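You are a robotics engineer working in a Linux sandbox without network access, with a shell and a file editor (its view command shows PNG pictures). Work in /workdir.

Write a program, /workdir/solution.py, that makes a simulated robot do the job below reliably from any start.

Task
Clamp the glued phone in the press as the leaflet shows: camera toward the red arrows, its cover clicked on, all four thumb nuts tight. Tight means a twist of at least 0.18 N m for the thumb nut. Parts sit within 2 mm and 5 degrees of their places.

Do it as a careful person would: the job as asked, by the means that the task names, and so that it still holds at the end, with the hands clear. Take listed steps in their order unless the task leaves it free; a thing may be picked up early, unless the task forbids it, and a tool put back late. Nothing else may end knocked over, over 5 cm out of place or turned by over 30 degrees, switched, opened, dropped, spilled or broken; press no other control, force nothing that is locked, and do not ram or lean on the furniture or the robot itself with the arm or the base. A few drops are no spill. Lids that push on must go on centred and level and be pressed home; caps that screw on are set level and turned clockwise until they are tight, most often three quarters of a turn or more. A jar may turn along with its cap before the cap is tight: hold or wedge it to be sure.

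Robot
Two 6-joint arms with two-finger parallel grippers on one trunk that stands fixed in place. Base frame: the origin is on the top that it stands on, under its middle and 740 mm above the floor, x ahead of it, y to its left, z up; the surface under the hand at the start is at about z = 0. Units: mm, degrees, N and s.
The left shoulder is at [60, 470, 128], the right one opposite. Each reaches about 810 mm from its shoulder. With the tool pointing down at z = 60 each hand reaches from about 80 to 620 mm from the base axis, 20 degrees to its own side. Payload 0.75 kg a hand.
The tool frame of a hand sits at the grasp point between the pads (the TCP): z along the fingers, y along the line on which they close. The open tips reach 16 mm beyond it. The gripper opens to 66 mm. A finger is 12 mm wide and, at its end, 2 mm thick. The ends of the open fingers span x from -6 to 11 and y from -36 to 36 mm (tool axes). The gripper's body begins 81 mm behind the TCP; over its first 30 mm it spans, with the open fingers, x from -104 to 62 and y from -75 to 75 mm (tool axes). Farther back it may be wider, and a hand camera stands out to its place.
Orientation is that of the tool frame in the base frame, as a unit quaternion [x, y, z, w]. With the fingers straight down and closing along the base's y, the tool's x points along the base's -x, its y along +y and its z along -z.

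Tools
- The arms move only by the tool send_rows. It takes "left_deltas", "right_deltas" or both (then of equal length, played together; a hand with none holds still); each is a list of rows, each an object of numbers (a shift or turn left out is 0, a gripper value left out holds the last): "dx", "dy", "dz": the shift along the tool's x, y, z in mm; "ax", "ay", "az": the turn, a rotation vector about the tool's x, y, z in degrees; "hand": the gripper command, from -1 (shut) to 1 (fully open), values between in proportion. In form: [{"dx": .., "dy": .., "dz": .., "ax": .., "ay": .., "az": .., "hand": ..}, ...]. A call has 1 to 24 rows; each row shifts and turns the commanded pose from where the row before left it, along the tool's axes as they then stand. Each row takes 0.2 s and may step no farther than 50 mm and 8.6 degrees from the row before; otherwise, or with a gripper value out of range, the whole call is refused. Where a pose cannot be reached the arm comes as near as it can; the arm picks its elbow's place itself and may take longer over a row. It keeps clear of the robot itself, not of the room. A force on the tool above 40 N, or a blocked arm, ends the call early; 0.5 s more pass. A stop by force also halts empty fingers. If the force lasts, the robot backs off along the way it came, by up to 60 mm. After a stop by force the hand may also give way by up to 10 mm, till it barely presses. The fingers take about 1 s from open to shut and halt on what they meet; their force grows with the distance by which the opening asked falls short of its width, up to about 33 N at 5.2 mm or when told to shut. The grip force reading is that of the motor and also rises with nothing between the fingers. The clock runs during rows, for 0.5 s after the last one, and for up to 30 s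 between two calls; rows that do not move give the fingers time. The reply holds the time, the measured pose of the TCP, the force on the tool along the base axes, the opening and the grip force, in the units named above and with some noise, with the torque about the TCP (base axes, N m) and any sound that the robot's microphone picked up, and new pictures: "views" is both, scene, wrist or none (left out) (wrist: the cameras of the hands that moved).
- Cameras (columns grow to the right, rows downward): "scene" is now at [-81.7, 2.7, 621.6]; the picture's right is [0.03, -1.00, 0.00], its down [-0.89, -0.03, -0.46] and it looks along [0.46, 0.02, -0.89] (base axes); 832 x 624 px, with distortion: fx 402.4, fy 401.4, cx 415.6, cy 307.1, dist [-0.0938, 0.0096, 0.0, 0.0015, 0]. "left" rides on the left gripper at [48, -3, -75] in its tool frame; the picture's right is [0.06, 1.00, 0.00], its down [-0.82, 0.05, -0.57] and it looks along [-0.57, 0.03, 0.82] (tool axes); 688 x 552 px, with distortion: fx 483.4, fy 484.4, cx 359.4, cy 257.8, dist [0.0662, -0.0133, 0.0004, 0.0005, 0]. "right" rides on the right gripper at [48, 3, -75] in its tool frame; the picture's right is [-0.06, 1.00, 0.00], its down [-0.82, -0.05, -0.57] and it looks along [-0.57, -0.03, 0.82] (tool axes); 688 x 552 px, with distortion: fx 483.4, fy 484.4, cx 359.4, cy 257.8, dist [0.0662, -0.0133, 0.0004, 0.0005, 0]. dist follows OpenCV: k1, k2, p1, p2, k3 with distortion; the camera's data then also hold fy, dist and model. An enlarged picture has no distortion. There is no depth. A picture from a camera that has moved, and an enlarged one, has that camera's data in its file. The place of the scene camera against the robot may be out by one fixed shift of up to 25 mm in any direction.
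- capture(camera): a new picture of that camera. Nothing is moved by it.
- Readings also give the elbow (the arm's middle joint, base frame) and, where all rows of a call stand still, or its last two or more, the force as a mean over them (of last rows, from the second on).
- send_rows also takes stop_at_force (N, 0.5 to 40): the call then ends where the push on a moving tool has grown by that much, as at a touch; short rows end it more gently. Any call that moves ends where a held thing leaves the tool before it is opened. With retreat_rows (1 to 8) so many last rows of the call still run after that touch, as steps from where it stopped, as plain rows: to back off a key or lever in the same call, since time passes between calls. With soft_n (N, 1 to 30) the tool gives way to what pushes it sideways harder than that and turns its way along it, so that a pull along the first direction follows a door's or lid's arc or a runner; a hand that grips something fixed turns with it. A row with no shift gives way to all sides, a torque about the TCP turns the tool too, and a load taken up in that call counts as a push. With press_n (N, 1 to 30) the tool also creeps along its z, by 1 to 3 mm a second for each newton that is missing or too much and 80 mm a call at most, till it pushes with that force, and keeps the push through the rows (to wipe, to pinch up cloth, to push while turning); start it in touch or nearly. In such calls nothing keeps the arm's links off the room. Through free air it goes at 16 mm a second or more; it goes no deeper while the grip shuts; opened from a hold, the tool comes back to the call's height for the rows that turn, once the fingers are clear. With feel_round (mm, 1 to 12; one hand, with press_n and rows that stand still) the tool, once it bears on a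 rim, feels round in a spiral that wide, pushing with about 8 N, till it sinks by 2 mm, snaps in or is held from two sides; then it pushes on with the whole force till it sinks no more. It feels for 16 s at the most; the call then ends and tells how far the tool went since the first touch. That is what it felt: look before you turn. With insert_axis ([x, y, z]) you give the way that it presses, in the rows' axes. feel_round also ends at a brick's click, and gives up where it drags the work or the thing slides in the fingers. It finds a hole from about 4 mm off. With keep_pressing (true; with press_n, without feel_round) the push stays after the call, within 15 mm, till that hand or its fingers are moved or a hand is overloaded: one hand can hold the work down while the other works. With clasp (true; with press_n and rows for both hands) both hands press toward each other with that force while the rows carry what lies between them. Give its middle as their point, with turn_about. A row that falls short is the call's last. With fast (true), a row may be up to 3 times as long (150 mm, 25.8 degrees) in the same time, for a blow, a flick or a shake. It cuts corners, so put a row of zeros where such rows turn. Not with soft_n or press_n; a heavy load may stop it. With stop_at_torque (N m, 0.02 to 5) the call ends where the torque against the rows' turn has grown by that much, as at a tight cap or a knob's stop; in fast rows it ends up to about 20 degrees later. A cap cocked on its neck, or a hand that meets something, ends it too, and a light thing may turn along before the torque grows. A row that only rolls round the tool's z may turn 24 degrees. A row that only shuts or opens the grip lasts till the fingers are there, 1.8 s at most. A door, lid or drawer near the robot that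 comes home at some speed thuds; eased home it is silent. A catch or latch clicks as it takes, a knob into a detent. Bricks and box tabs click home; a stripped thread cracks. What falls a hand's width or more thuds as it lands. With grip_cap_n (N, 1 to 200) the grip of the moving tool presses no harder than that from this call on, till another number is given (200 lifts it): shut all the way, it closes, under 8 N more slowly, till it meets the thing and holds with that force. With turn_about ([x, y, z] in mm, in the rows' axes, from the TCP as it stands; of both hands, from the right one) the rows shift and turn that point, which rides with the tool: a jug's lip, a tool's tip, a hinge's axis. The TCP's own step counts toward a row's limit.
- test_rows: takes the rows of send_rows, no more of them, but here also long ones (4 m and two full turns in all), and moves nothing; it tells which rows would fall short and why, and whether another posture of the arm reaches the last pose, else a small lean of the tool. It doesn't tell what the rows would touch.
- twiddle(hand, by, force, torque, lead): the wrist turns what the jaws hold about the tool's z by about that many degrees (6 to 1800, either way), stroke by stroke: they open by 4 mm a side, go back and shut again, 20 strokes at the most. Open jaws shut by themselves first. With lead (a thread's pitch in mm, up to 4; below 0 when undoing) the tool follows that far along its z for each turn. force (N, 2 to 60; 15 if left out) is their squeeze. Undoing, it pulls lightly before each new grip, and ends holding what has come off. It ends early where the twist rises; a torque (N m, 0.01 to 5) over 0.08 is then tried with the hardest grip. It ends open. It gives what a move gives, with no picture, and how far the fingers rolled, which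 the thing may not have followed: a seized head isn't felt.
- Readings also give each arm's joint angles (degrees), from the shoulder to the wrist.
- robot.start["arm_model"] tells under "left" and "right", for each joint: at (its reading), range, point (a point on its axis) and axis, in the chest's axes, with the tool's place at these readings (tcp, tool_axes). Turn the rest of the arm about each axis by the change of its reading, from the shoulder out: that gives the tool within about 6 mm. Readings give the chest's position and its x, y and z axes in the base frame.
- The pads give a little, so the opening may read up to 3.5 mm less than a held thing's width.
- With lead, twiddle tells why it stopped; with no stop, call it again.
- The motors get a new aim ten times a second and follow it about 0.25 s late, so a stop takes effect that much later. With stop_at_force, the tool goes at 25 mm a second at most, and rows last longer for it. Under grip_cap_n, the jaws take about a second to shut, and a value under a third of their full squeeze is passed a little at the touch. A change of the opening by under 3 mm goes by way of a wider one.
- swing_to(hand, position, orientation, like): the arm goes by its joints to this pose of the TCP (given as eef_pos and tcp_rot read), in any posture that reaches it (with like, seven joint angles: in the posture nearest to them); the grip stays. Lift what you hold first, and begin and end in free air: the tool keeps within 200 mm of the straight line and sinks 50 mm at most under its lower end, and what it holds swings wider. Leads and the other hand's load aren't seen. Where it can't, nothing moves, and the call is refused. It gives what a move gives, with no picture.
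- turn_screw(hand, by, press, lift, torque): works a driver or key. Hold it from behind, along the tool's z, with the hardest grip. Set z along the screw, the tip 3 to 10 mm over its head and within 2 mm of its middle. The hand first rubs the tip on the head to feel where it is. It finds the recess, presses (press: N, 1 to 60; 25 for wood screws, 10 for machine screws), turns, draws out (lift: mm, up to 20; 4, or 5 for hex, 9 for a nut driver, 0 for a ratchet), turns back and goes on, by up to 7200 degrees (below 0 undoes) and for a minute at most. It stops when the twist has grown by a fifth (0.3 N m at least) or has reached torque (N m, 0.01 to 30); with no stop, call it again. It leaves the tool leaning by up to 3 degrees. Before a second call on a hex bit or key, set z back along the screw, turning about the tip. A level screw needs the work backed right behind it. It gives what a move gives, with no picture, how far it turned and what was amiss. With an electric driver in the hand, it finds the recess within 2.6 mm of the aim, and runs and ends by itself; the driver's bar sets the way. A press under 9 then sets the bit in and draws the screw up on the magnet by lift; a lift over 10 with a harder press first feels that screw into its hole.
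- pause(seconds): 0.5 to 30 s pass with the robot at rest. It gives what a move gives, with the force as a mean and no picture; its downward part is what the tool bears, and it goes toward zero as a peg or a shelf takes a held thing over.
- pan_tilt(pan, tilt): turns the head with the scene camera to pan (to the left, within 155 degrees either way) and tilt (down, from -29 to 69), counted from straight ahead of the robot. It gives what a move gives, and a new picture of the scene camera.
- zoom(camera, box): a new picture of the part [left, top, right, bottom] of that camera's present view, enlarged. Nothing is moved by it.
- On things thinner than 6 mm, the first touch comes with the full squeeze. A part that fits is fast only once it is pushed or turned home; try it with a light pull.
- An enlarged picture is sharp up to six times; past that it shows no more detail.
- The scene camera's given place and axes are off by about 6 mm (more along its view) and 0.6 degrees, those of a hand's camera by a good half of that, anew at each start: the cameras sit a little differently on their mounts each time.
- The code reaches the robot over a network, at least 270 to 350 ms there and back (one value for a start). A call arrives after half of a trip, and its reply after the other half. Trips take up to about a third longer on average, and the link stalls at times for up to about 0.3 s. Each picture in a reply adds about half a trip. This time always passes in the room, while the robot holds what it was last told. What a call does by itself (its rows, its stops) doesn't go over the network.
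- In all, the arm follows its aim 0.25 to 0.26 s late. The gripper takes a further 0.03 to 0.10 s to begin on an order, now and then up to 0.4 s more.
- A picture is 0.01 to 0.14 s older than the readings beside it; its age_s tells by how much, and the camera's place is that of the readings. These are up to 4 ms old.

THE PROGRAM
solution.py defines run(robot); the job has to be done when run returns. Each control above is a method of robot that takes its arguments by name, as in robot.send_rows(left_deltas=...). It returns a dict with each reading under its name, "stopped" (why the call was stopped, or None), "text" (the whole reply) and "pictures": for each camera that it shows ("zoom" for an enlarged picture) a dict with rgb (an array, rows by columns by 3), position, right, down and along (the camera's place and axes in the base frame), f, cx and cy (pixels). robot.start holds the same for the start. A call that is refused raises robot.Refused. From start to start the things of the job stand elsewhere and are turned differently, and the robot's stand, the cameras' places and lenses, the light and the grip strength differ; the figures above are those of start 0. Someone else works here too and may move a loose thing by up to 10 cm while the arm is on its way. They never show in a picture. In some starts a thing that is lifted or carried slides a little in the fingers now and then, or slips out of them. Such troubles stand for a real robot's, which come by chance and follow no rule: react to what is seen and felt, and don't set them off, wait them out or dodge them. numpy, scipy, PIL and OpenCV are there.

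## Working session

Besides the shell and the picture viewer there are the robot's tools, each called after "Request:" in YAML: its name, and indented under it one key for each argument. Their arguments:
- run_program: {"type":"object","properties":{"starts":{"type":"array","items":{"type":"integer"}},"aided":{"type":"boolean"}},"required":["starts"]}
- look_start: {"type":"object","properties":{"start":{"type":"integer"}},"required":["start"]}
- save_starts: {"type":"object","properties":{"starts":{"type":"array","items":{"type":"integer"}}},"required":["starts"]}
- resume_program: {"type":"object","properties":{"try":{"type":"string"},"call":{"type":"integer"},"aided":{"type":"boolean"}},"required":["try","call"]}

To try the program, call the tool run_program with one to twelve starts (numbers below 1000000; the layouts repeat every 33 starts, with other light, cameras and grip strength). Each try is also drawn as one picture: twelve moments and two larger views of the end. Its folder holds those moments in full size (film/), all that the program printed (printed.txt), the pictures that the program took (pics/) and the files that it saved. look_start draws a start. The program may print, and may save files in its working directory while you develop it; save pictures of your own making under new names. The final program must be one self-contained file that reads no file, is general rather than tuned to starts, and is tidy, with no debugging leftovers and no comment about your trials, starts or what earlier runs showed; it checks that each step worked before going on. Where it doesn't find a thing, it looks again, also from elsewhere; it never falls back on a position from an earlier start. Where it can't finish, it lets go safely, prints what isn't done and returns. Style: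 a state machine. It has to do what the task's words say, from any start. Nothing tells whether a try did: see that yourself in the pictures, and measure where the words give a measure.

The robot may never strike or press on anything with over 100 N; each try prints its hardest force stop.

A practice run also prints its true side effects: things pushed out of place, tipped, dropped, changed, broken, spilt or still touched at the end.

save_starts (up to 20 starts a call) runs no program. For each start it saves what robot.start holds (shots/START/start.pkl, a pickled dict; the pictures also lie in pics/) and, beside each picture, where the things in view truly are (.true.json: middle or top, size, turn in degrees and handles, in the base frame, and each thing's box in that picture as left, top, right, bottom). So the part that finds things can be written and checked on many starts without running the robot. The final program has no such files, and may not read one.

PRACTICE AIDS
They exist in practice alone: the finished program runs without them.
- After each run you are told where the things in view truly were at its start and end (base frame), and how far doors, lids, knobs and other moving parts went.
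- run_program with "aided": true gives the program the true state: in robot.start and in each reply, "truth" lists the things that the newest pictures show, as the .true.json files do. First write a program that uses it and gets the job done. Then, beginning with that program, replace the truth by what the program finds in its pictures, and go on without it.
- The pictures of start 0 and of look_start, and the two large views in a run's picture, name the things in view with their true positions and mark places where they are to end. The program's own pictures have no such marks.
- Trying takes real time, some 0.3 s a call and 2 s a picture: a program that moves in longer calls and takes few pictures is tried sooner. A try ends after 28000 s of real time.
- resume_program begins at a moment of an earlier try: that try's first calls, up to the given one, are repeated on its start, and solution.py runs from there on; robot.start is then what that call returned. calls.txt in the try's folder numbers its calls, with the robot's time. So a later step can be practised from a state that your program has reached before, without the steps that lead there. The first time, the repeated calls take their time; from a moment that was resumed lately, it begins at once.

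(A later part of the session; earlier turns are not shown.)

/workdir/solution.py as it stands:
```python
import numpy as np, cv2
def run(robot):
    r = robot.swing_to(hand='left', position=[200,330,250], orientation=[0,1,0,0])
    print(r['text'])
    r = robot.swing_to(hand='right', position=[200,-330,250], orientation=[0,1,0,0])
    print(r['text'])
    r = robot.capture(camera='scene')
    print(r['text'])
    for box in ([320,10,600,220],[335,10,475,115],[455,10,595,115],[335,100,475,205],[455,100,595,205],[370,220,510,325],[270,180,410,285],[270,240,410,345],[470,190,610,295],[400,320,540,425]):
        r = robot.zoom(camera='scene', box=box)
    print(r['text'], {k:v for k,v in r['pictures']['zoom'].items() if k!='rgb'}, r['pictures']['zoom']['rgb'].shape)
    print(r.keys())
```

View /workdir/runs/003_start0/film.png

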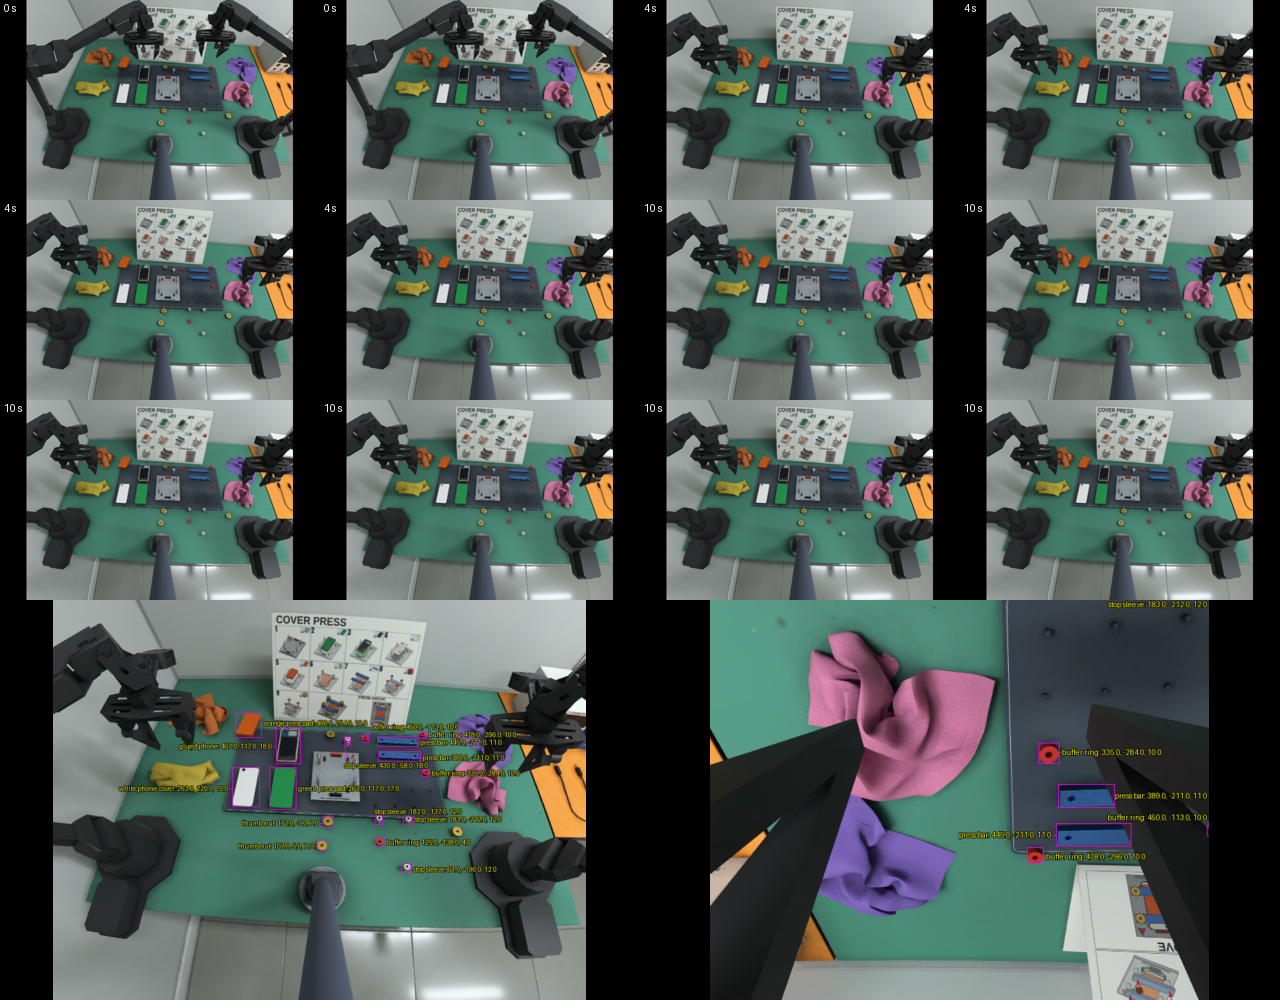

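View /workdir/runs/003_start0/pics/004_zoom.png

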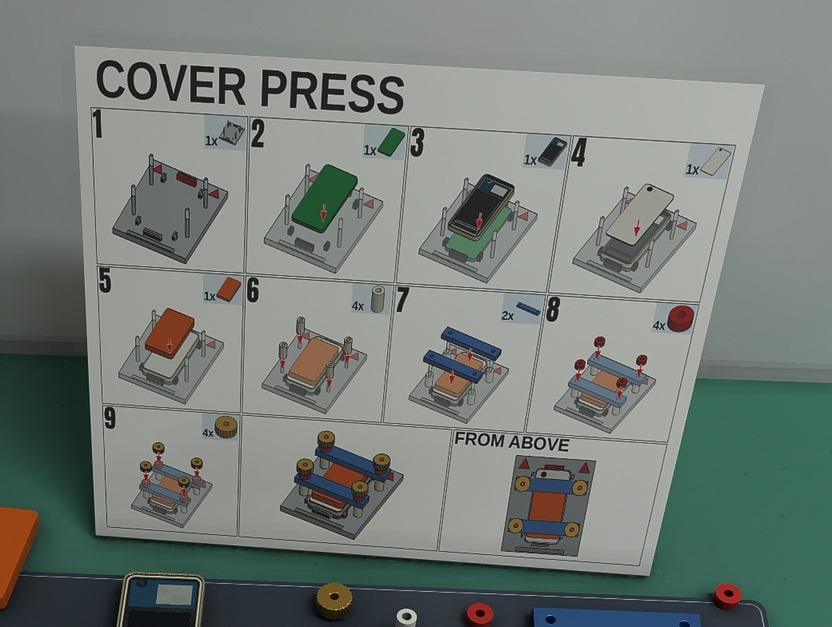

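View /workdir/runs/003_start0/pics/005_zoom.png

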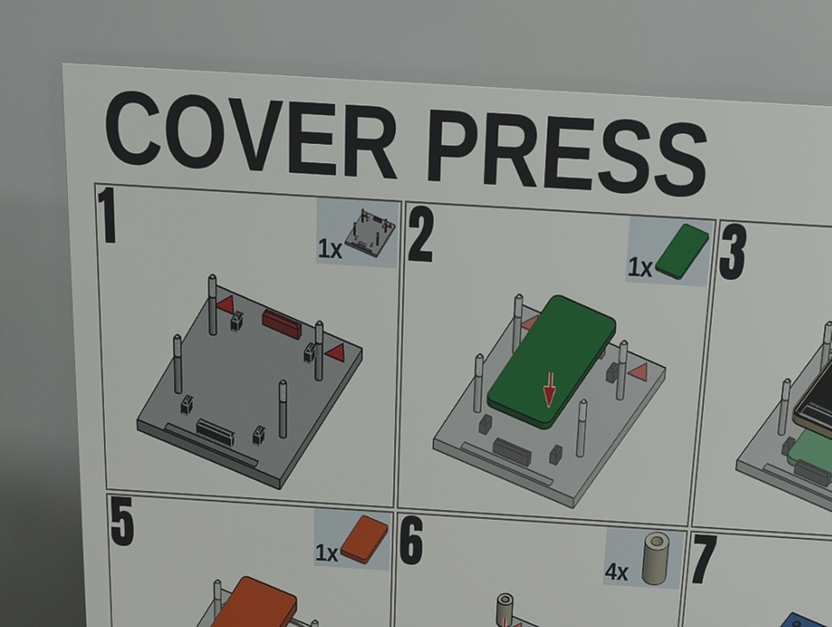

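View /workdir/runs/003_start0/pics/006_zoom.png

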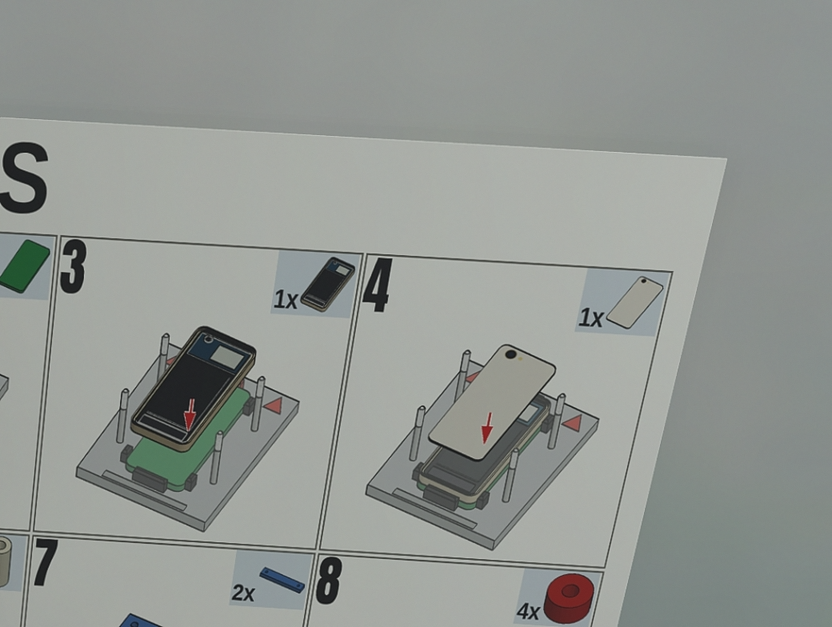

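View /workdir/runs/003_start0/pics/008_zoom.png

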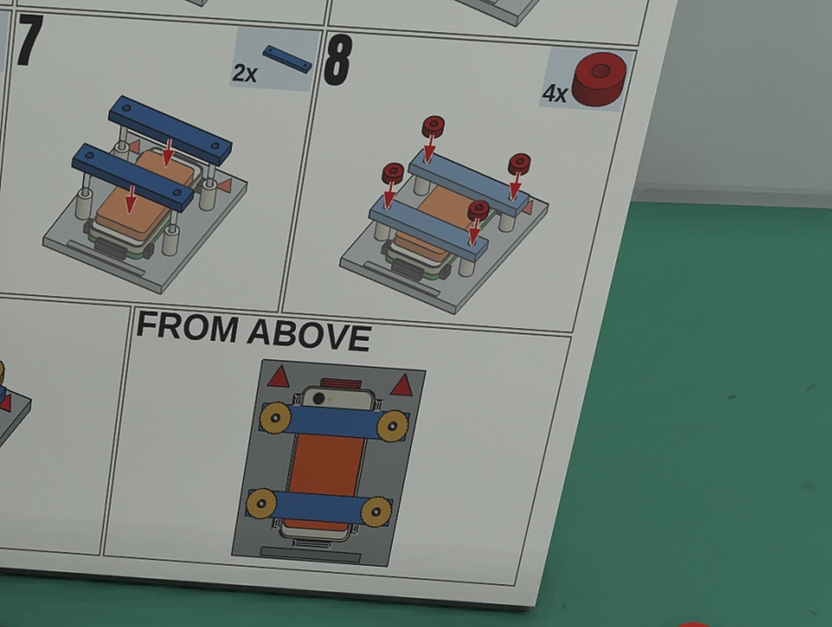

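View /workdir/runs/003_start0/pics/009_zoom.png

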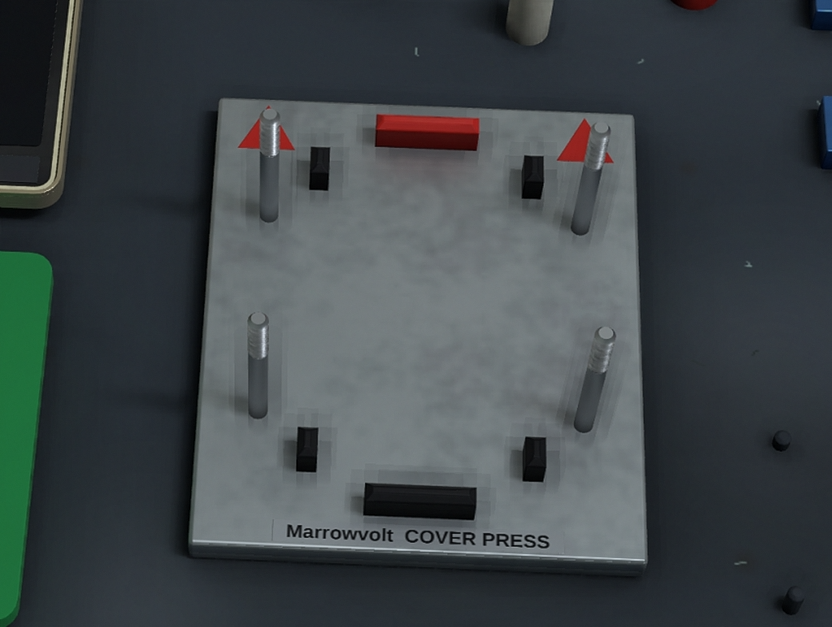

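View /workdir/runs/003_start0/pics/010_zoom.png

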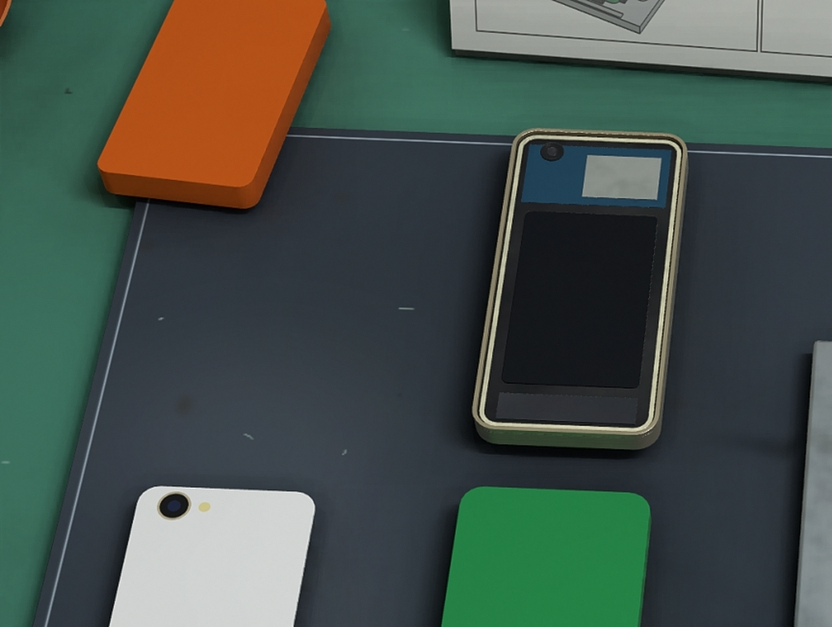

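View /workdir/tmp/m0.jpg

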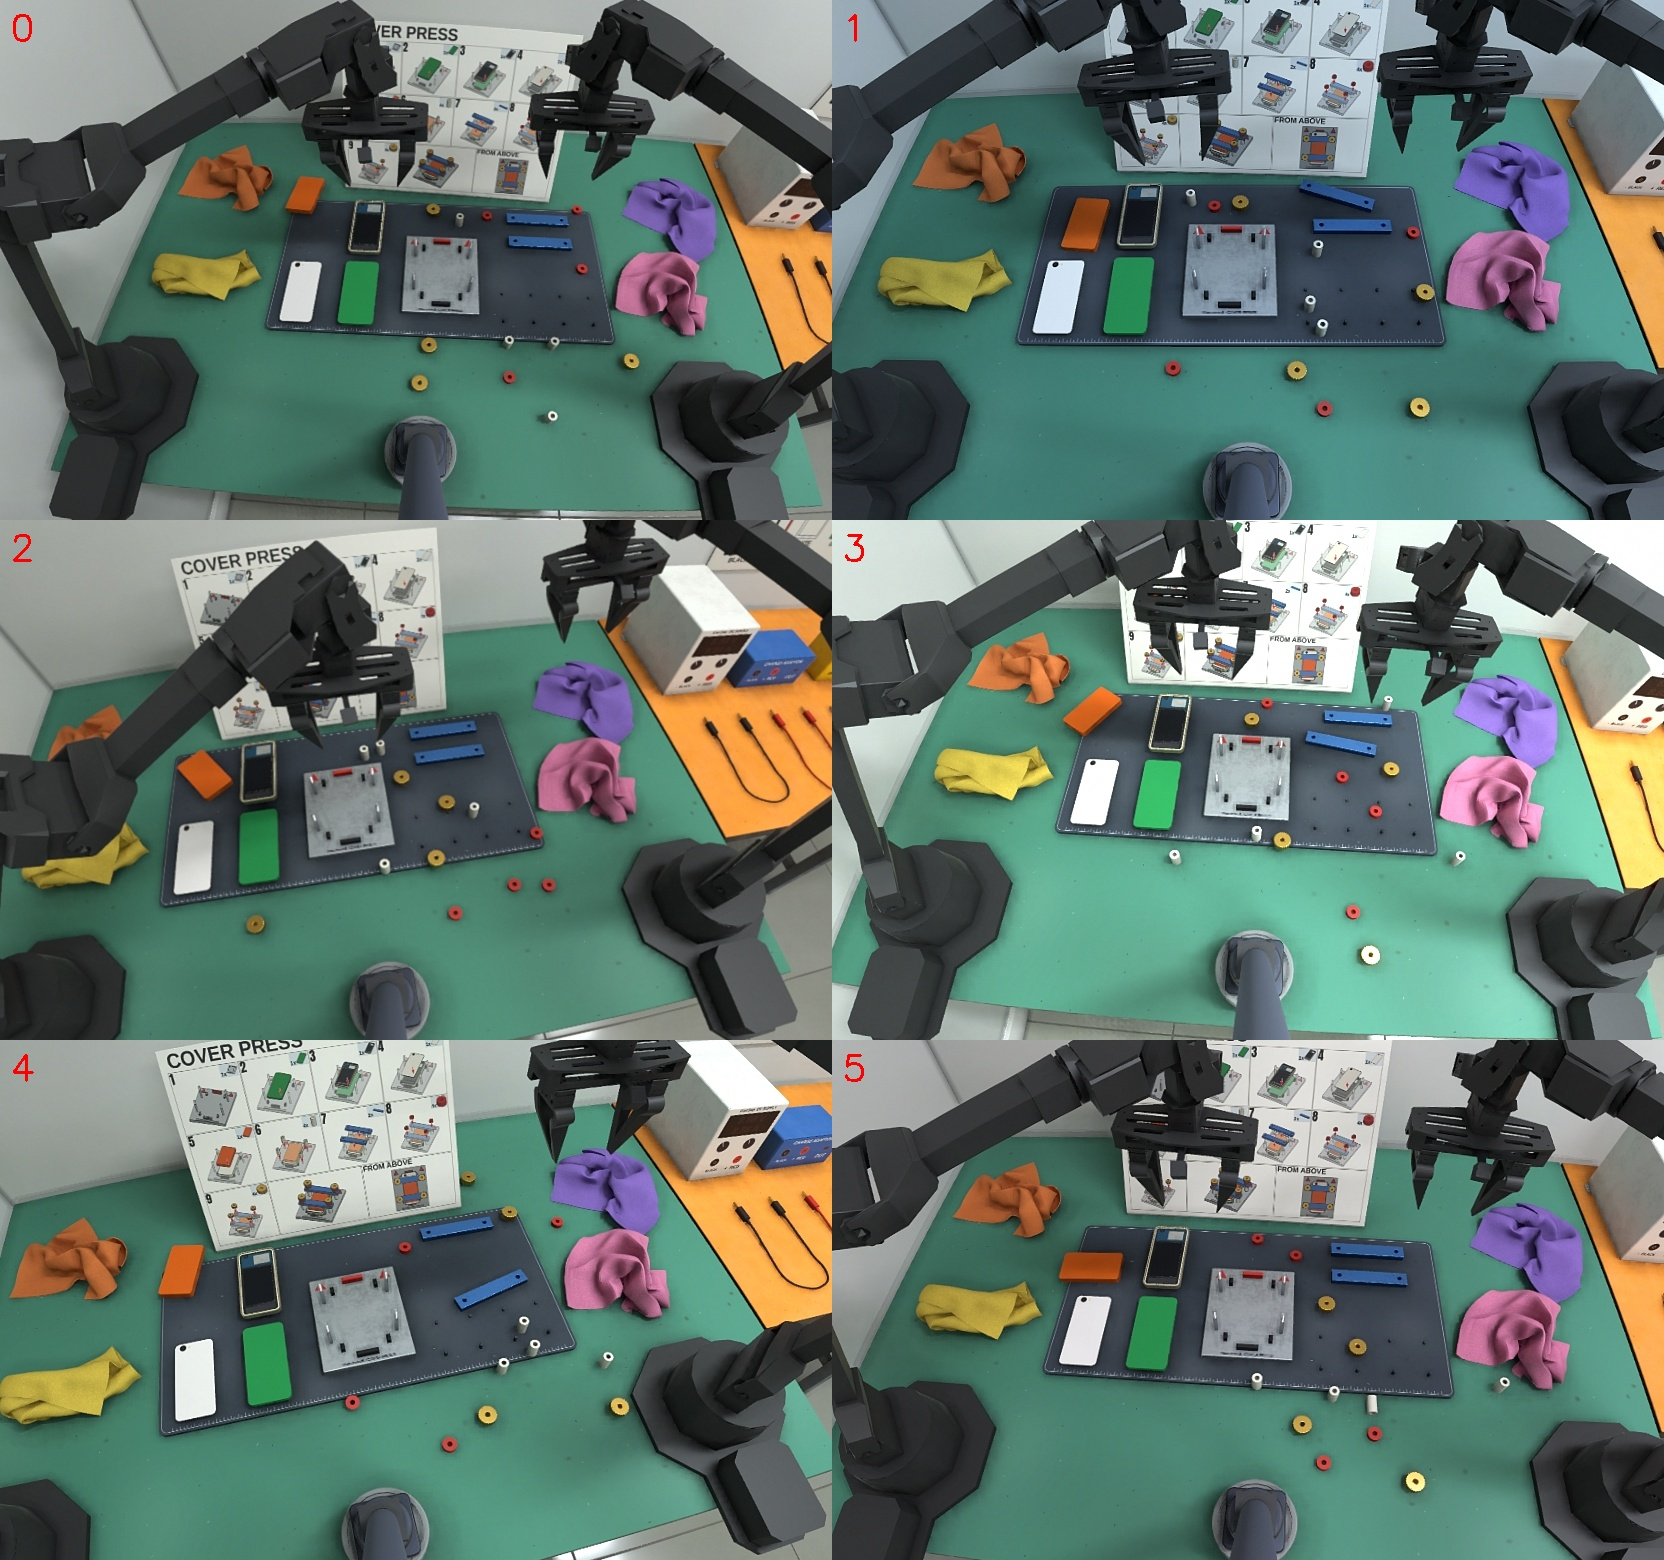

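View /workdir/tmp/m6.jpg

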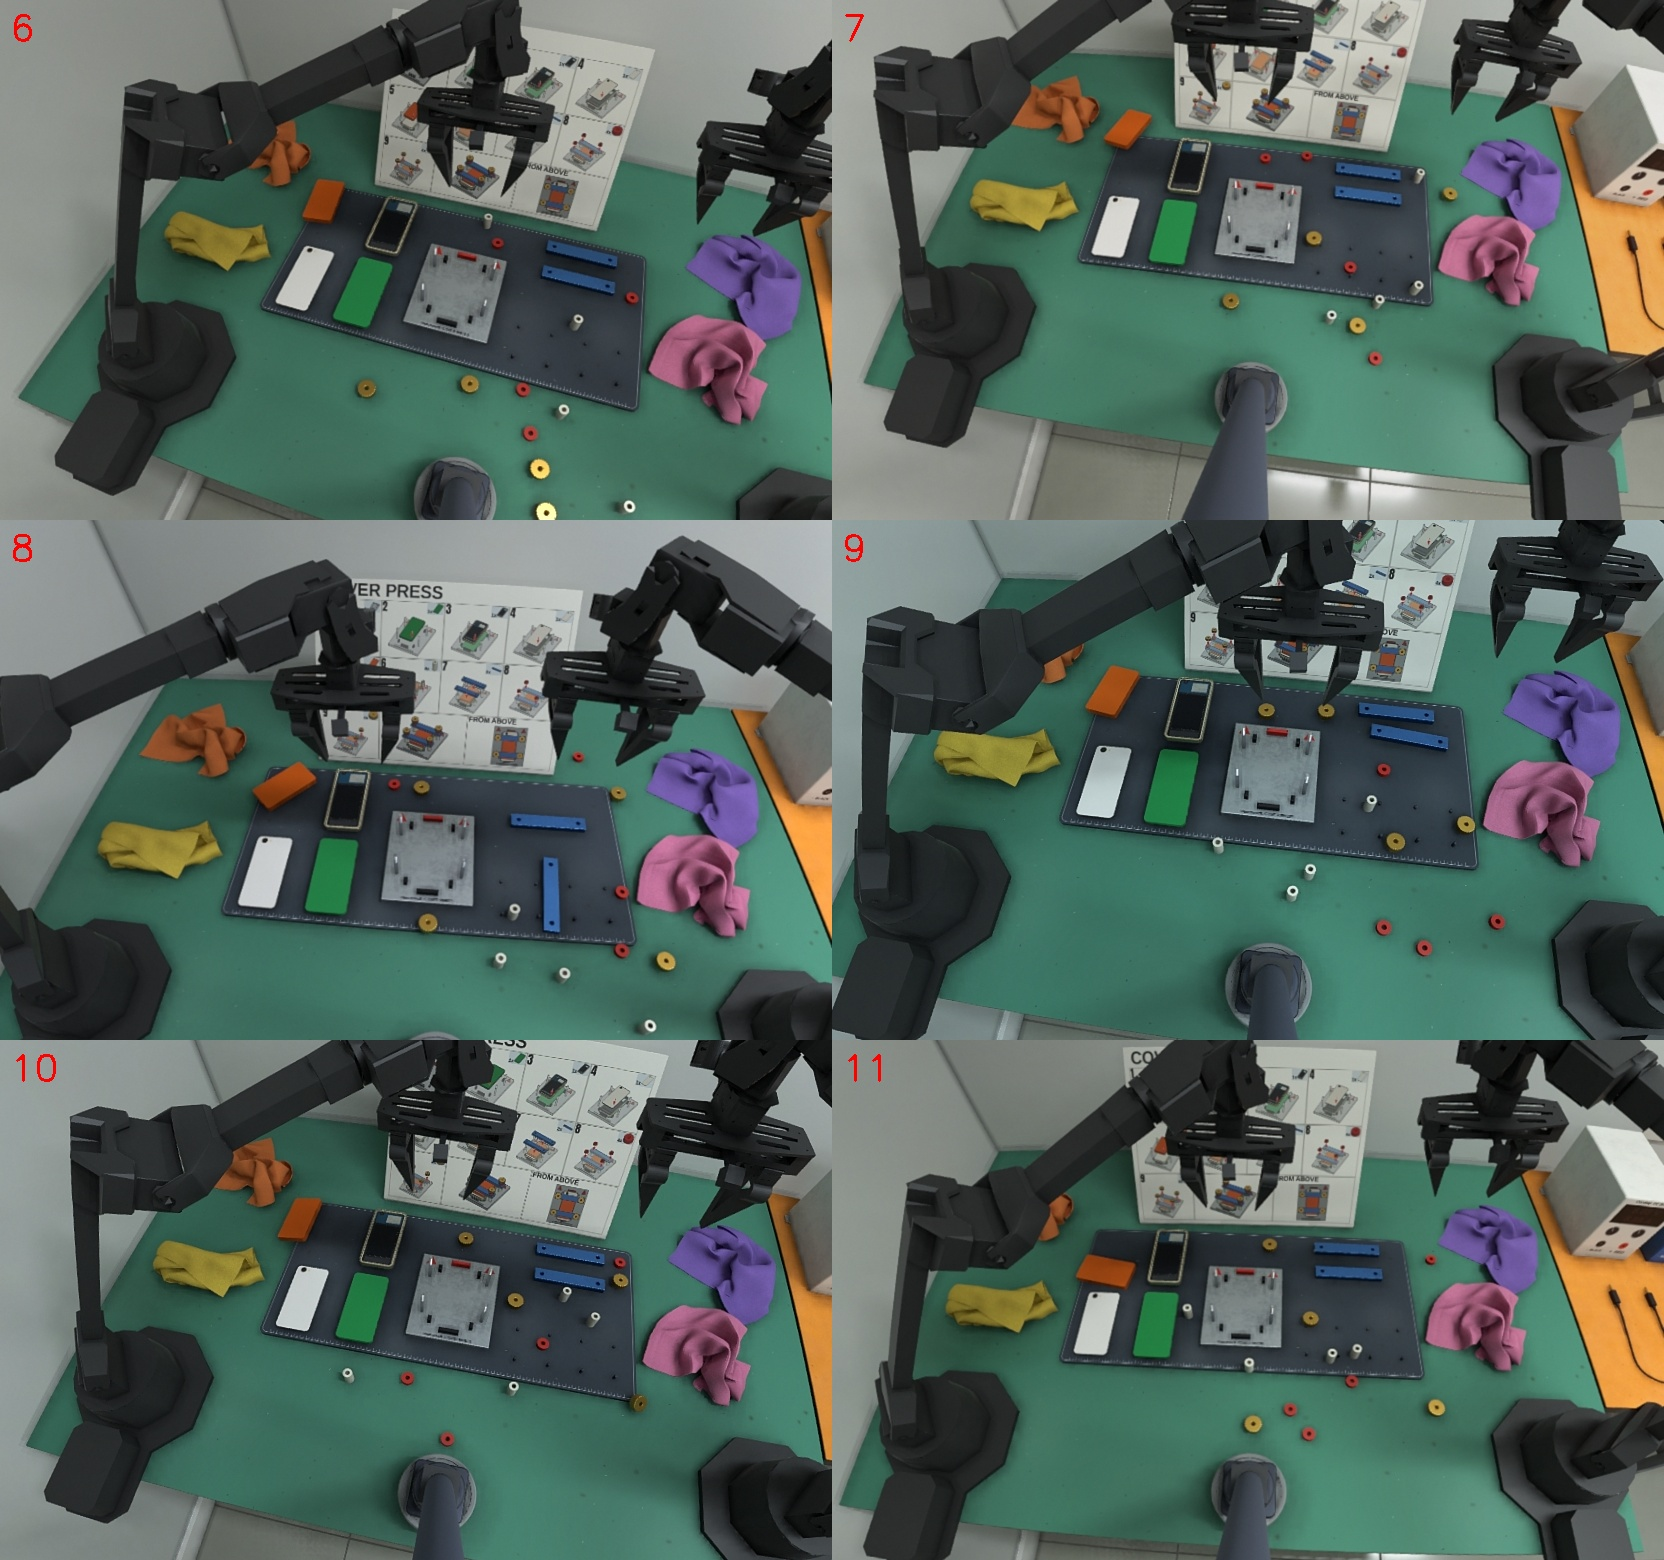

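```bash
cd /workdir && python3 -c "
import json,collections
for s in range(33):
    th={}
    L=[]
    for c in ('scene','left','right'):
        for t in json.load(open(f'shots/{s}/pics/000_{c}.true.json'))['things']:
            k=(t['name'],tuple(t['centre']))
            th[k]=t
    g=collections.defaultdict(list)
    for (n,c),t in th.items(): g[n].append(t)
    o=f'{s}: '
    for n in sorted(g):
        o+=n.split()[-1][:3]+(n[0] if 'pad' in n else '')+' '
        for t in g[n]:
            o+='(%d,%d,%d'%(t['centre'][0],t['centre'][1],t['foot_top_z'][0])
            if t['size'][0]>40: o+=',y%d'%t['yaw']
            if t['tilt']: o+=',T%d'%t['tilt']
            o+=')'
        o+=' '
    print(o)
import pickle
S=set()
for s in range(33):
    for t in json.load(open(f'shots/{s}/pics/000_scene.true.json'))['things']:
        if not t['tilt']: S.add((t['name'],tuple(t['size'])))
print(S)
"
```

```text
0: rin (478,-296,6)(450,-113,6)(335,-284,6)(125,-138,0) pho (407,117,14,y-90) padg (263,117,14,y-90) pado (490,254,0,y84,T6) bar (389,-211,6,y-90)(445,-211,6,y-90) sle (183,-212,0)(430,-58,6)(61,-196,0)(182,-137,0) nut (107,5,0)(172,-7,0) cov (263,220,14,y-90) 
1: rin (429,53,6)(156,99,0)(378,-255,6)(101,-98,0) pho (407,167,14,y-90) padg (263,167,14,y-90) pado (394,253,6,y85) bar (389,-161,6,y-90)(452,-143,6,y69) sle (440,90,6)(247,-86,6)(341,-103,6)(210,-100,6) nut (431,12,6)(151,-64,0) cov (263,270,14,y-90) 
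2: rin (213,-264,6)(127,-258,0)(109,-111,0)(137,-207,0) pho (407,167,14,y-90) padg (263,167,14,y-90) pado (422,264,6,y-54) bar (389,-161,6,y-90)(445,-161,6,y-90) sle (419,-45,6)(412,-16,6)(267,-174,6)(194,-21,6) nut (139,175,0)(351,-71,6) cov (263,270,14,y-90) 
3: rin (257,-179,6)(468,2,6)(318,-128,6)(93,-137,0) pho (407,167,14,y-90) padg (263,167,14,y-90) pado (431,314,6,y-123) bar (386,-128,6,y-100)(445,-161,6,y-90) sle (183,-300,0)(157,125,0)(202,7,6)(479,-214,6) nut (336,-209,6)(423,27,6) cov (263,270,14,y-90) 
4: rin (425,-119,6)(427,-385,0)(181,10,-1,T21)(93,-103,0) pho (407,117,14,y-90) padg (263,117,14,y-90) pado (466,239,6,y77) bar (313,-229,6,y-76)(445,-211,6,y-90) sle (183,-204,0)(238,-252,6)(158,-351,0)(198,-254,6) nut (88,-341,0)(119,-162,0) cov (263,220,14,y-90) 
5: rin (130,-155,0)(459,22,6)(86,-86,0)(427,-43,6) pho (407,167,14,y-90) padg (263,167,14,y-90) pado (383,290,6,y2) bar (389,-161,6,y-90)(445,-161,6,y-90) sle (182,-99,0)(211,-342,0)(172,-154,-3,T90)(192,8,6) nut (66,-203,0)(135,-57,0) cov (263,270,14,y-90) 
6: rin (426,32,6)(177,-58,0)(117,-80,0)(380,-201,6) pho (407,217,14,y-90) padg (263,217,14,y-90) pado (433,360,6,y-83) bar (389,-111,6,y-90)(445,-111,6,y-90) sle (157,-116,0)(303,-116,6)(464,59,6)(53,-215,0) nut (112,157,0)(71,-99,0) cov (263,320,14,y-90) 
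7: rin (466,-45,6)(449,32,6)(89,-180,0)(238,-134,6) pho (407,167,14,y-90) padg (263,167,14,y-90) pado (492,311,0,y-105,T5) bar (389,-161,6,y-90)(445,-161,6,y-90) sle (144,-106,0)(212,-241,6)(445,-254,6)(181,-180,0) nut (281,-70,6,T3)(151,52,0) cov (263,270,14,y-90) 
8: rin (270,-262,6)(449,95,6)(181,-250,0)(548,-232,0) pho (407,167,14,y-90) padg (263,167,14,y-90) pado (432,283,6,y-133) bar (389,-161,6,y-90)(260,-155,6,y176) sle (138,-161,0)(223,-98,6)(153,-78,0)(77,-264,0) nut (462,-288,0)(198,21,6) cov (263,270,14,y-90) 
9: rin (94,-141,0)(73,-194,0)(118,-293,0)(333,-140,6) pho (407,167,14,y-90) padg (263,167,14,y-90) pado (436,303,6,y-101) bar (399,-180,6,y-95)(445,-161,6,y-90) sle (268,-118,6)(124,-19,0)(180,87,0)(157,-40,0) nut (418,46,6)(429,-48,6) cov (263,270,14,y-90) 
10: rin (257,-124,6)(80,-2,0)(161,72,0)(446,-250,6) pho (407,167,14,y-90) padg (263,167,14,y-90) pado (428,332,0,y-92,T10) bar (389,-161,6,y-90)(445,-161,6,y-90) sle (352,-153,6)(144,159,0)(313,-200,6)(172,-84,0) nut (402,-247,6)(188,-274,-6,T41) cov (263,270,14,y-90) 
11: rin (180,-155,0)(92,-85,0)(437,-322,0)(129,-57,0) pho (407,167,14,y-90) padg (263,167,14,y-90) pado (372,279,6,y-11) bar (389,-161,6,y-90)(445,-161,6,y-90) sle (227,-161,6)(289,117,6)(194,9,6)(217,-121,6) nut (443,-17,6)(286,-89,5,T4) cov (263,270,14,y-90) 
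12: rin (445,135,6)(83,-112,0)(430,-61,6)(184,-91,-1,T25) pho (407,217,14,y-90) padg (263,217,14,y-90) pado (425,378,0,y-107,T9) bar (389,-111,6,y-90)(449,-157,6,y-106) sle (451,-16,6)(260,-63,6)(279,-148,6)(125,161,0) nut (283,-205,6)(431,45,6) cov (263,320,14,y-90) 
13: rin (130,-107,0)(146,-60,0)(442,65,6)(544,-174,0) pho (407,217,14,y-90) padg (263,217,14,y-90) pado (394,335,6,y-144) bar (403,-81,6,y92)(452,-68,6,y82) sle (282,-213,6)(162,113,0)(216,-303,0)(277,-61,6) nut (350,-144,6)(153,-8,0) cov (263,320,14,y-90) 
14: rin (464,2,6)(206,-313,0)(290,-121,6)(42,-175,0) pho (407,167,14,y-90) padg (263,167,14,y-90) pado (403,294,6,y-60) bar (389,-161,6,y-90)(305,-162,6,y-179) sle (197,66,6)(112,13,0)(458,-59,6)(254,-250,6) nut (142,-113,0)(94,62,0) cov (263,270,14,y-90) 
15: rin (162,-29,0)(224,-170,6)(414,26,6)(151,-177,0) pho (407,167,14,y-90) padg (263,167,14,y-90) pado (463,335,0,y-98,T10) bar (389,-161,6,y-90)(445,-161,6,y-90) sle (260,-96,6)(260,-204,6)(170,-103,-3,T90)(104,-176,0) nut (116,-27,0)(337,-259,6) cov (263,270,14,y-90) 
16: rin (396,-251,6)(439,60,6)(440,-264,6)(71,-140,0) pho (407,167,14,y-90) padg (263,167,14,y-90) pado (389,292,6,y136) bar (361,-84,6,y-179)(445,-161,6,y-90) sle (443,-311,0)(412,8,6)(408,-149,6)(334,-186,6) nut (73,-226,0)(81,-57,0) cov (263,270,14,y-90) 
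17: rin (183,-365,0)(328,-127,6)(44,-147,0)(443,57,6) pho (407,167,14,y-90) padg (263,167,14,y-90) pado (410,316,6,y29) bar (402,-148,6,y92)(445,-161,6,y-90) sle (131,104,0)(275,-254,6)(422,-45,6)(407,-259,6) nut (135,-114,0)(253,-92,6) cov (263,270,14,y-90) 
18: rin (293,-149,6)(435,7,6)(269,-226,6)(182,-128,-1,T22) pho (407,167,14,y-90) padg (263,167,14,y-90) pado (386,285,6,y159) bar (409,-132,6,y92)(464,-147,6,y90) sle (182,230,0)(105,84,0)(374,-243,6)(194,50,6) nut (76,-202,0)(334,-74,6) cov (263,270,14,y-90) 
19: rin (217,-150,6)(453,-47,6)(133,-238,0)(204,-45,6) pho (407,167,14,y-90) padg (263,167,14,y-90) pado (123,149,0,y-24) bar (389,-161,6,y-90)(475,-256,6,y157) sle (131,-37,0)(119,-157,0)(468,-171,6)(165,-56,0) nut (273,-118,6)(457,71,6) cov (263,270,14,y-90) 
20: rin (76,-18,0)(353,-128,6)(163,-24,0)(326,-230,6) pho (407,167,14,y-90) padg (263,167,14,y-90) pado (471,313,6,y119) bar (389,-161,6,y-90)(435,-122,6,y-96) sle (476,-77,6)(412,86,6)(226,-110,6)(87,-108,0) nut (152,131,0)(187,-329,0) cov (263,270,14,y-90) 
21: rin (235,-180,6)(151,212,0)(219,-98,6)(186,105,-1,T31) pho (407,217,14,y-90) padg (263,217,14,y-90) pado (408,345,6,y7) bar (386,-155,6,y94)(389,-21,6,y3) sle (377,-63,6)(153,10,0)(346,-190,6)(195,-326,0) nut (120,-164,0)(430,-76,6) cov (263,320,14,y-90) 
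22: rin (231,-127,6)(103,-175,0)(277,-20,6)(460,-68,6) pho (407,217,14,y-90) padg (263,217,14,y-90) pado (434,323,6,y28) bar (389,-111,6,y-90)(427,-163,6,y-87) sle (166,117,0)(259,-210,6)(206,-175,6)(168,42,0) nut (129,-87,0)(156,167,0) cov (263,320,14,y-90) 
23: rin (446,43,6)(236,-123,6)(367,-255,6)(115,-113,0) pho (407,167,14,y-90) padg (263,167,14,y-90) pado (419,339,0,y92,T8) bar (389,-161,6,y-90)(516,-220,0,y174,T4) sle (106,-53,0)(380,115,6)(417,-50,6)(292,-252,6) nut (142,127,0)(432,84,6) cov (263,270,14,y-90) 
24: rin (203,-307,0)(180,18,0)(299,-67,6)(419,-348,0) pho (407,167,14,y-90) padg (263,167,14,y-90) pado (480,318,0,y-160,T12) bar (307,-194,6,y-155)(451,-125,6,y77) sle (278,-264,6)(175,-22,-3,T90)(152,-182,0)(272,-100,6) nut (454,72,6)(101,-88,0) cov (263,270,14,y-90) 
25: rin (483,-218,-1,T40)(159,-18,0)(213,-174,6)(398,-66,6) pho (407,167,14,y-90) padg (263,167,14,y-90) pado (454,307,6,y57) bar (389,-161,6,y-90)(445,-161,6,y-90) sle (83,20,0)(268,-241,6)(210,79,6)(350,-172,6) nut (411,-264,6)(139,127,0) cov (263,270,14,y-90) 
26: rin (466,20,6)(156,-89,0)(431,-245,6)(353,-111,6) pho (407,167,14,y-90) padg (263,167,14,y-90) pado (407,270,6,y-90) bar (389,-161,6,y-90)(462,-121,6,y-96) sle (197,-17,6)(119,-145,0)(286,-214,6)(474,-212,6) nut (98,69,0)(426,70,6) cov (263,270,14,y-90) 
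27: rin (465,-170,6)(421,81,6)(229,-309,0)(391,-115,6) pho (407,167,14,y-90) padg (263,167,14,y-90) pado (499,306,0,y-97,T5) bar (64,-152,0,y112)(487,-232,0,y-168,T5) sle (136,-77,0)(153,37,0)(177,-355,0)(337,-187,6) nut (144,107,0)(360,-260,6) cov (263,270,14,y-90) 
28: rin (456,-72,6)(132,-175,0)(157,114,0)(130,-230,0) pho (407,167,14,y-90) padg (263,167,14,y-90) pado (472,294,6,y80) bar (389,-161,6,y-90)(445,-161,6,y-90) sle (301,-257,6)(159,-64,0)(143,-105,0)(182,-202,0) nut (181,3,-3,T24)(342,-228,6) cov (263,270,14,y-90) 
29: rin (187,94,-1,T35)(314,-87,6)(173,-107,0)(190,-148,6) pho (407,167,14,y-90) padg (263,167,14,y-90) pado (465,321,6,y-116) bar (389,-161,6,y-90)(492,-243,0,y-159,T5) sle (142,-328,0)(127,-241,0)(217,-107,6)(94,-107,0) nut (277,-239,6)(446,54,6) cov (263,270,14,y-90) 
30: rin (425,78,6)(414,-4,6)(279,-70,6)(191,-227,6) pho (407,167,14,y-90) padg (263,167,14,y-90) pado (501,304,0,y-21,T6) bar (389,-161,6,y-90)(445,-161,6,y-90) sle (453,-273,6)(134,-200,0)(207,61,6)(282,-110,6) nut (131,162,0)(288,-245,5,T3) cov (263,270,14,y-90) 
31: rin (197,56,6)(430,19,6)(225,-121,6)(180,-308,0) pho (407,117,14,y-90) padg (263,117,14,y-90) pado (444,262,6,y171) bar (343,-224,6,y109)(463,-95,6,y-79) sle (193,-140,6)(136,-5,0)(425,-318,6)(86,-298,0) nut (154,56,0)(107,-160,0) cov (263,220,14,y-90) 
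32: rin (109,-133,0)(152,-58,0)(198,-326,0)(111,115,0) pho (407,167,14,y-90) padg (263,167,14,y-90) pado (401,307,6,y7) bar (465,42,6,y92)(411,-147,6,y56) sle (475,-289,0)(153,-18,0)(103,-183,0)(174,-121,0) nut (156,133,0)(200,-165,6) cov (263,270,14,y-90) 
{('glued phone', (59.0, 124.0, 8.0)), ('thumb nut', (26.0, 26.0, 14.0)), ('orange press pad', (54.0, 98.0, 10.0)), ('green press pad', (59.0, 124.0, 6.0)), ('buffer ring', (19.0, 19.0, 8.0)), ('white phone cover', (55.0, 120.0, 1.0)), ('press bar', (120.0, 22.0, 10.0)), ('stop sleeve', (14.0, 14.0, 25.0))}
```

```bash
cd /workdir && mkdir -p dev && cat > dev/lib0.py <<'EOF'
import numpy as np, cv2, pickle, time
from scipy.spatial.transform import Rotation as Rot
DOWN=np.diag([-1.,1,-1])
def rz(d): return Rot.from_euler('z',d,degrees=True).as_matrix()
def rv(v): return Rot.from_rotvec(np.asarray(v,float),degrees=True).as_matrix()
def logr(R): return Rot.from_matrix(R).as_rotvec(degrees=True)
LOG=[]
class Arm:
    def __init__(s,robot,side):
        s.robot,s.side=robot,side
        s.read(robot.start); s.cp,s.cR=s.p.copy(),s.R.copy()
    def read(s,r):
        s.p=np.array(r[s.side+'_eef_pos'],float); s.R=Rot.from_quat(r[s.side+'_tcp_rot']).as_matrix()
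        s.q=np.array(r[s.side+'_joint angles']); s.F=np.array(r[s.side+'_wrist_force']); s.M=np.array(r[s.side+'_moment'])
        s.w=r[s.side+'_gripper_width']; s.g=r[s.side+'_grip_force']; s.r=r
    def rows(s,ways,step=40,turn=8):
        rows=[];p0,R0=s.cp,s.cR
        for p,R in ways:
            p=np.array(p,float)
            w=logr(R0.T@R); n=max(1,int(np.ceil(max(np.linalg.norm(p-p0)/step,np.linalg.norm(w)/turn))))
            for i in range(n):
                d=(R0@rv(w*i/n)).T@(p-p0)/n
                rows.append(dict(zip(('dx','dy','dz','ax','ay','az'),map(float,(*d,*(w/n))))))
            p0,R0=p,R
        return rows
    def go(s,p,R=None,hand=None,step=40,turn=8,via=(),hold=0,tag='',**kw):
        R=s.cR if R is None else R
        rows=s.rows(list(via)+[(p,R)],step,turn)+[{'dx':0.} for _ in range(hold)]
        if hand is not None: rows[0]['hand']=hand
        while rows:
            part,rows=rows[:24],rows[24:]
            k=dict(kw)
            if rows: k.pop('views',None)
            r=s.robot.send_rows(**{s.side+'_deltas':part},**k)
            s.read(r)
            if r['stopped']:
                print('STOP',r['stopped']); break
        if r['stopped']: s.cp,s.cR=s.p.copy(),s.R.copy()
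        else: s.cp,s.cR=np.array(p,float),R
        s.log(r,tag)
        return r
    def log(s,r,tag=''):
        LOG.append(dict(tag=tag,side=s.side,cp=s.cp.copy(),cR=s.cR.copy(),p=s.p,R=s.R,q=s.q,F=s.F,M=s.M,w=s.w,g=s.g,pics=r.get('pictures'),truth=r.get('truth'),t=r.get('time_s'),text=r['text']))
    def show(s,tag=''):
        f=lambda v:np.array2string(np.array(v),precision=1,suppress_small=True,floatmode='fixed')
        print(tag,'t',s.r.get('time_s'),'cmd',f(s.cp),'err',f(s.p-s.cp),'rot',f(logr(s.R@s.cR.T)),'q',f(s.q),'F',f(s.F))
def save(): pickle.dump(LOG,open('log.pkl','wb'))
EOF
cat > dev/e1.py <<'EOF'
def run(robot):
    import os
    print(os.getcwd(), os.listdir('.'))
    L,R=Arm(robot,'left'),Arm(robot,'right')
    L.go([330,300,220]); L.show('L')
    R.go([290,-60,160],DOWN); R.show('a')
    R.go(R.cp,hold=3); R.show('hold')
    for ax in range(3):
        for sg in (1,-1):
            for i in range(6):
                d=np.zeros(3); d[ax]=sg*1.0
                R.go(R.cp+d); R.show('ax%d %d'%(ax,sg))
    for ax in range(3):
        for sg in (1,-1):
            for i in range(3):
                d=np.zeros(3); d[ax]=sg*.5
                R.go(R.cp,rv(d)@R.cR); R.show('rot%d %d'%(ax,sg))
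    print(R.r['text'])
    for p,yaw in (([290,-20,130],0),([330,-20,110],0),([320,-50,110],40),([320,-10,110],-40),([315,-30,110],90),([315,-10,110],-90),([300,-30,110],140),([260,-30,180],0),([315,-60,90],0),([315,-15,90],0)):
        R.go(p,rz(yaw)@DOWN,views='wrist',hold=2); R.show('pic')
    print(R.r['text'])
    save()
EOF
cat dev/lib0.py dev/e1.py > solution.py
```

```text
(no output)
```

Request:
run_program:
  starts: [0]

```text
start 0: the program ran to its end; ended at 91 s after 68 calls; force stops 0; side effects: none; picture: runs/004_start0/film.png
truly, at the start (base frame, mm): green press pad middle [263.0, 117.0, 17.0], turned -90.0 degrees; glued phone middle [407.0, 117.0, 18.0], turned -90.0 degrees; orange press pad middle [490.0, 254.0, 10.0], turned 84.0 degrees; press bar middle [389.0, -211.0, 11.0], turned -90.0 degrees; press bar middle [445.0, -211.0, 11.0], turned -90.0 degrees; stop sleeve middle [183.0, -212.0, 12.0], turned 98.0 degrees; buffer ring middle [478.0, -296.0, 10.0], turned -71.0 degrees; stop sleeve middle [430.0, -58.0, 18.0], turned 70.0 degrees; buffer ring middle [450.0, -113.0, 10.0], turned -58.0 degrees; stop sleeve middle [61.0, -196.0, 12.0], turned -11.0 degrees; buffer ring middle [335.0, -284.0, 10.0], turned -169.0 degrees; stop sleeve middle [182.0, -137.0, 12.0], turned -5.0 degrees; buffer ring middle [125.0, -138.0, 4.0], turned 147.0 degrees; white phone cover middle [263.0, 220.0, 15.0], turned -90.0 degrees; thumb nut middle [107.0, 5.0, 7.0], turned -178.0 degrees; thumb nut middle [172.0, -7.0, 7.0], turned 22.0 degrees
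truly, at the end (base frame, mm): green press pad middle [263.0, 117.0, 17.0], turned -90.0 degrees; glued phone middle [407.0, 117.0, 18.0], turned -90.0 degrees; orange press pad middle [490.0, 254.0, 10.0], turned 84.0 degrees; press bar middle [389.0, -211.0, 11.0], turned -90.0 degrees; press bar middle [445.0, -211.0, 11.0], turned -90.0 degrees; stop sleeve middle [183.0, -212.0, 12.0], turned 98.0 degrees; buffer ring middle [478.0, -296.0, 10.0], turned -71.0 degrees; stop sleeve middle [430.0, -58.0, 18.0], turned 70.0 degrees; buffer ring middle [450.0, -113.0, 10.0], turned -58.0 degrees; stop sleeve middle [61.0, -196.0, 12.0], turned -11.0 degrees; buffer ring middle [335.0, -284.0, 10.0], turned -169.0 degrees; stop sleeve middle [182.0, -137.0, 12.0], turned -5.0 degrees; buffer ring middle [125.0, -138.0, 4.0], turned 147.0 degrees; white phone cover middle [263.0, 220.0, 15.0], turned -90.0 degrees; thumb nut middle [107.0, 5.0, 7.0], turned -178.0 degrees; thumb nut middle [172.0, -7.0, 7.0], turned 22.0 degrees
 joints allow a turn about the tool's z of: [110.0, -230.0]
chest position: [0.1, -0.1, 127.9]
chest axes: [[1.0, 0.0, 0.0], [0.0, 1.0, 0.0], [0.0, 0.0, 1.0]]
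head pan, tilt: [2.0, 62.3]
pic t 64.8 cmd [290.0 -20.0 130.0] err [-1.0 -2.6  2.0] rot [-0.2 -0.2  0.1] q [63.0 30.6  0.0 64.1 -0.2 85.4 62.9] F [ -9.1 -18.6  -3.7]
pic t 66.7 cmd [330.0 -20.0 110.0] err [-0.6  0.4  1.8] rot [ 0.0 -0.3  0.0] q [59.2 36.1  0.0 58.4 -0.3 85.2 59.2] F [-12.0 -18.5  -3.2]
pic t 69.2 cmd [320.0 -50.0 110.0] err [ -0.9   1.4 -13.3] rot [-1.7  0.6 -0.2] q [58.6 31.2  0.0 69.9 -0.4 80.7 18.8] F [12.5 20.6  0.2]
pic t 72.8 cmd [320.0 -10.0 110.0] err [ 1.9 -1.6  2.2] rot [-0.0 -0.5  0.1] q [ 60.4  37.0   0.0  56.9  -0.4  86.0 100.3] F [-12.0 -20.3  -5.2]
pic t 77.7 cmd [315.0 -30.0 110.0] err [ -0.4   1.1 -14.0] rot [-1.5  0.4 -0.2] q [ 60.2  34.4   0.0  64.5  -0.5  82.8 -29.6] F [10.4 19.8 -1.7]
pic t 84.6 cmd [315.0 -10.0 110.0] err [ 2.1 -1.5  1.6] rot [-0.1 -0.4  0.2] q [ 60.9  36.5   0.0  57.8  -0.4  85.6 150.7] F [ -8.9 -17.5  -4.5]
pic t 86.5 cmd [300.0 -30.0 110.0] err [14.0 17.1 -5.8] rot [ -0.4   0.6 106.0] q [ 61.0  36.5   0.0  59.2  -0.2  84.8 175.0] F [ 8.6 15.0  4.2]
pic t 87.7 cmd [260.0 -30.0 180.0] err [ 54.5  16.6 -75.9] rot [  -0.5   -0.4 -114.2] q [ 60.9  36.5   0.0  59.2   0.0  84.8 175.0] F [ 0.7  2.9 -1.4]
pic t 89.2 cmd [315.0 -60.0  90.0] err [-18.4  25.4 -33.6] rot [  -1.9   -0.7 -114.1] q [ 61.4  33.5   0.0  73.9   0.3  74.3 175.3] F [11.4 19.4 -1.8]
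pic t 91.1 cmd [315.0 -15.0  90.0] err [ 17.4 -36.0 -26.8] rot [  -1.4    0.3 -114.0] q [ 56.7  33.3   0.0  72.8   0.7  74.7 170.4] F [ -8.2 -10.7  -4.3]
time_s: 91.1
left_eef_pos: [329.3, 299.5, 220.7]
left_tcp_rot: [0.0, 1.0, 0.001, -0.004]
left_wrist_force: [0.7, 0.0, 0.1]
left_mean force: [0.93, -0.8, -0.01]
left_moment: [0.01, -0.04, 0.03]
left_gripper_width: 65.9
left_grip_force: 0.1
left_joint angles: [32.2, -7.4, 0.0, 99.9, 0.2, 88.0, 32.2]
left_elbow: [75.0, 459.1, 434.3]
right_eef_pos: [332.4, -51.0, 63.2]
right_tcp_rot: [0.839, 0.545, -0.01, -0.002]
right_wrist_force: [-8.2, -10.7, -4.3]
right_mean force: [-9.03, -8.84, -4.58]
right_moment: [0.32, -0.09, -0.05]
right_gripper_width: 66.1
right_grip_force: 0.1
right_joint angles: [56.7, 33.3, 0.0, 72.8, 0.7, 74.7, 170.4]
right_elbow: [179.8, -288.6, 347.1]
right joints allow a turn about the tool's z of: [0.0, -340.0]
chest position: [0.1, -0.1, 127.9]
chest axes: [[1.0, 0.0, 0.0], [0.0, 1.0, 0.0], [0.0, 0.0, 1.0]]
head pan, tilt: [2.0, 62.3]
```

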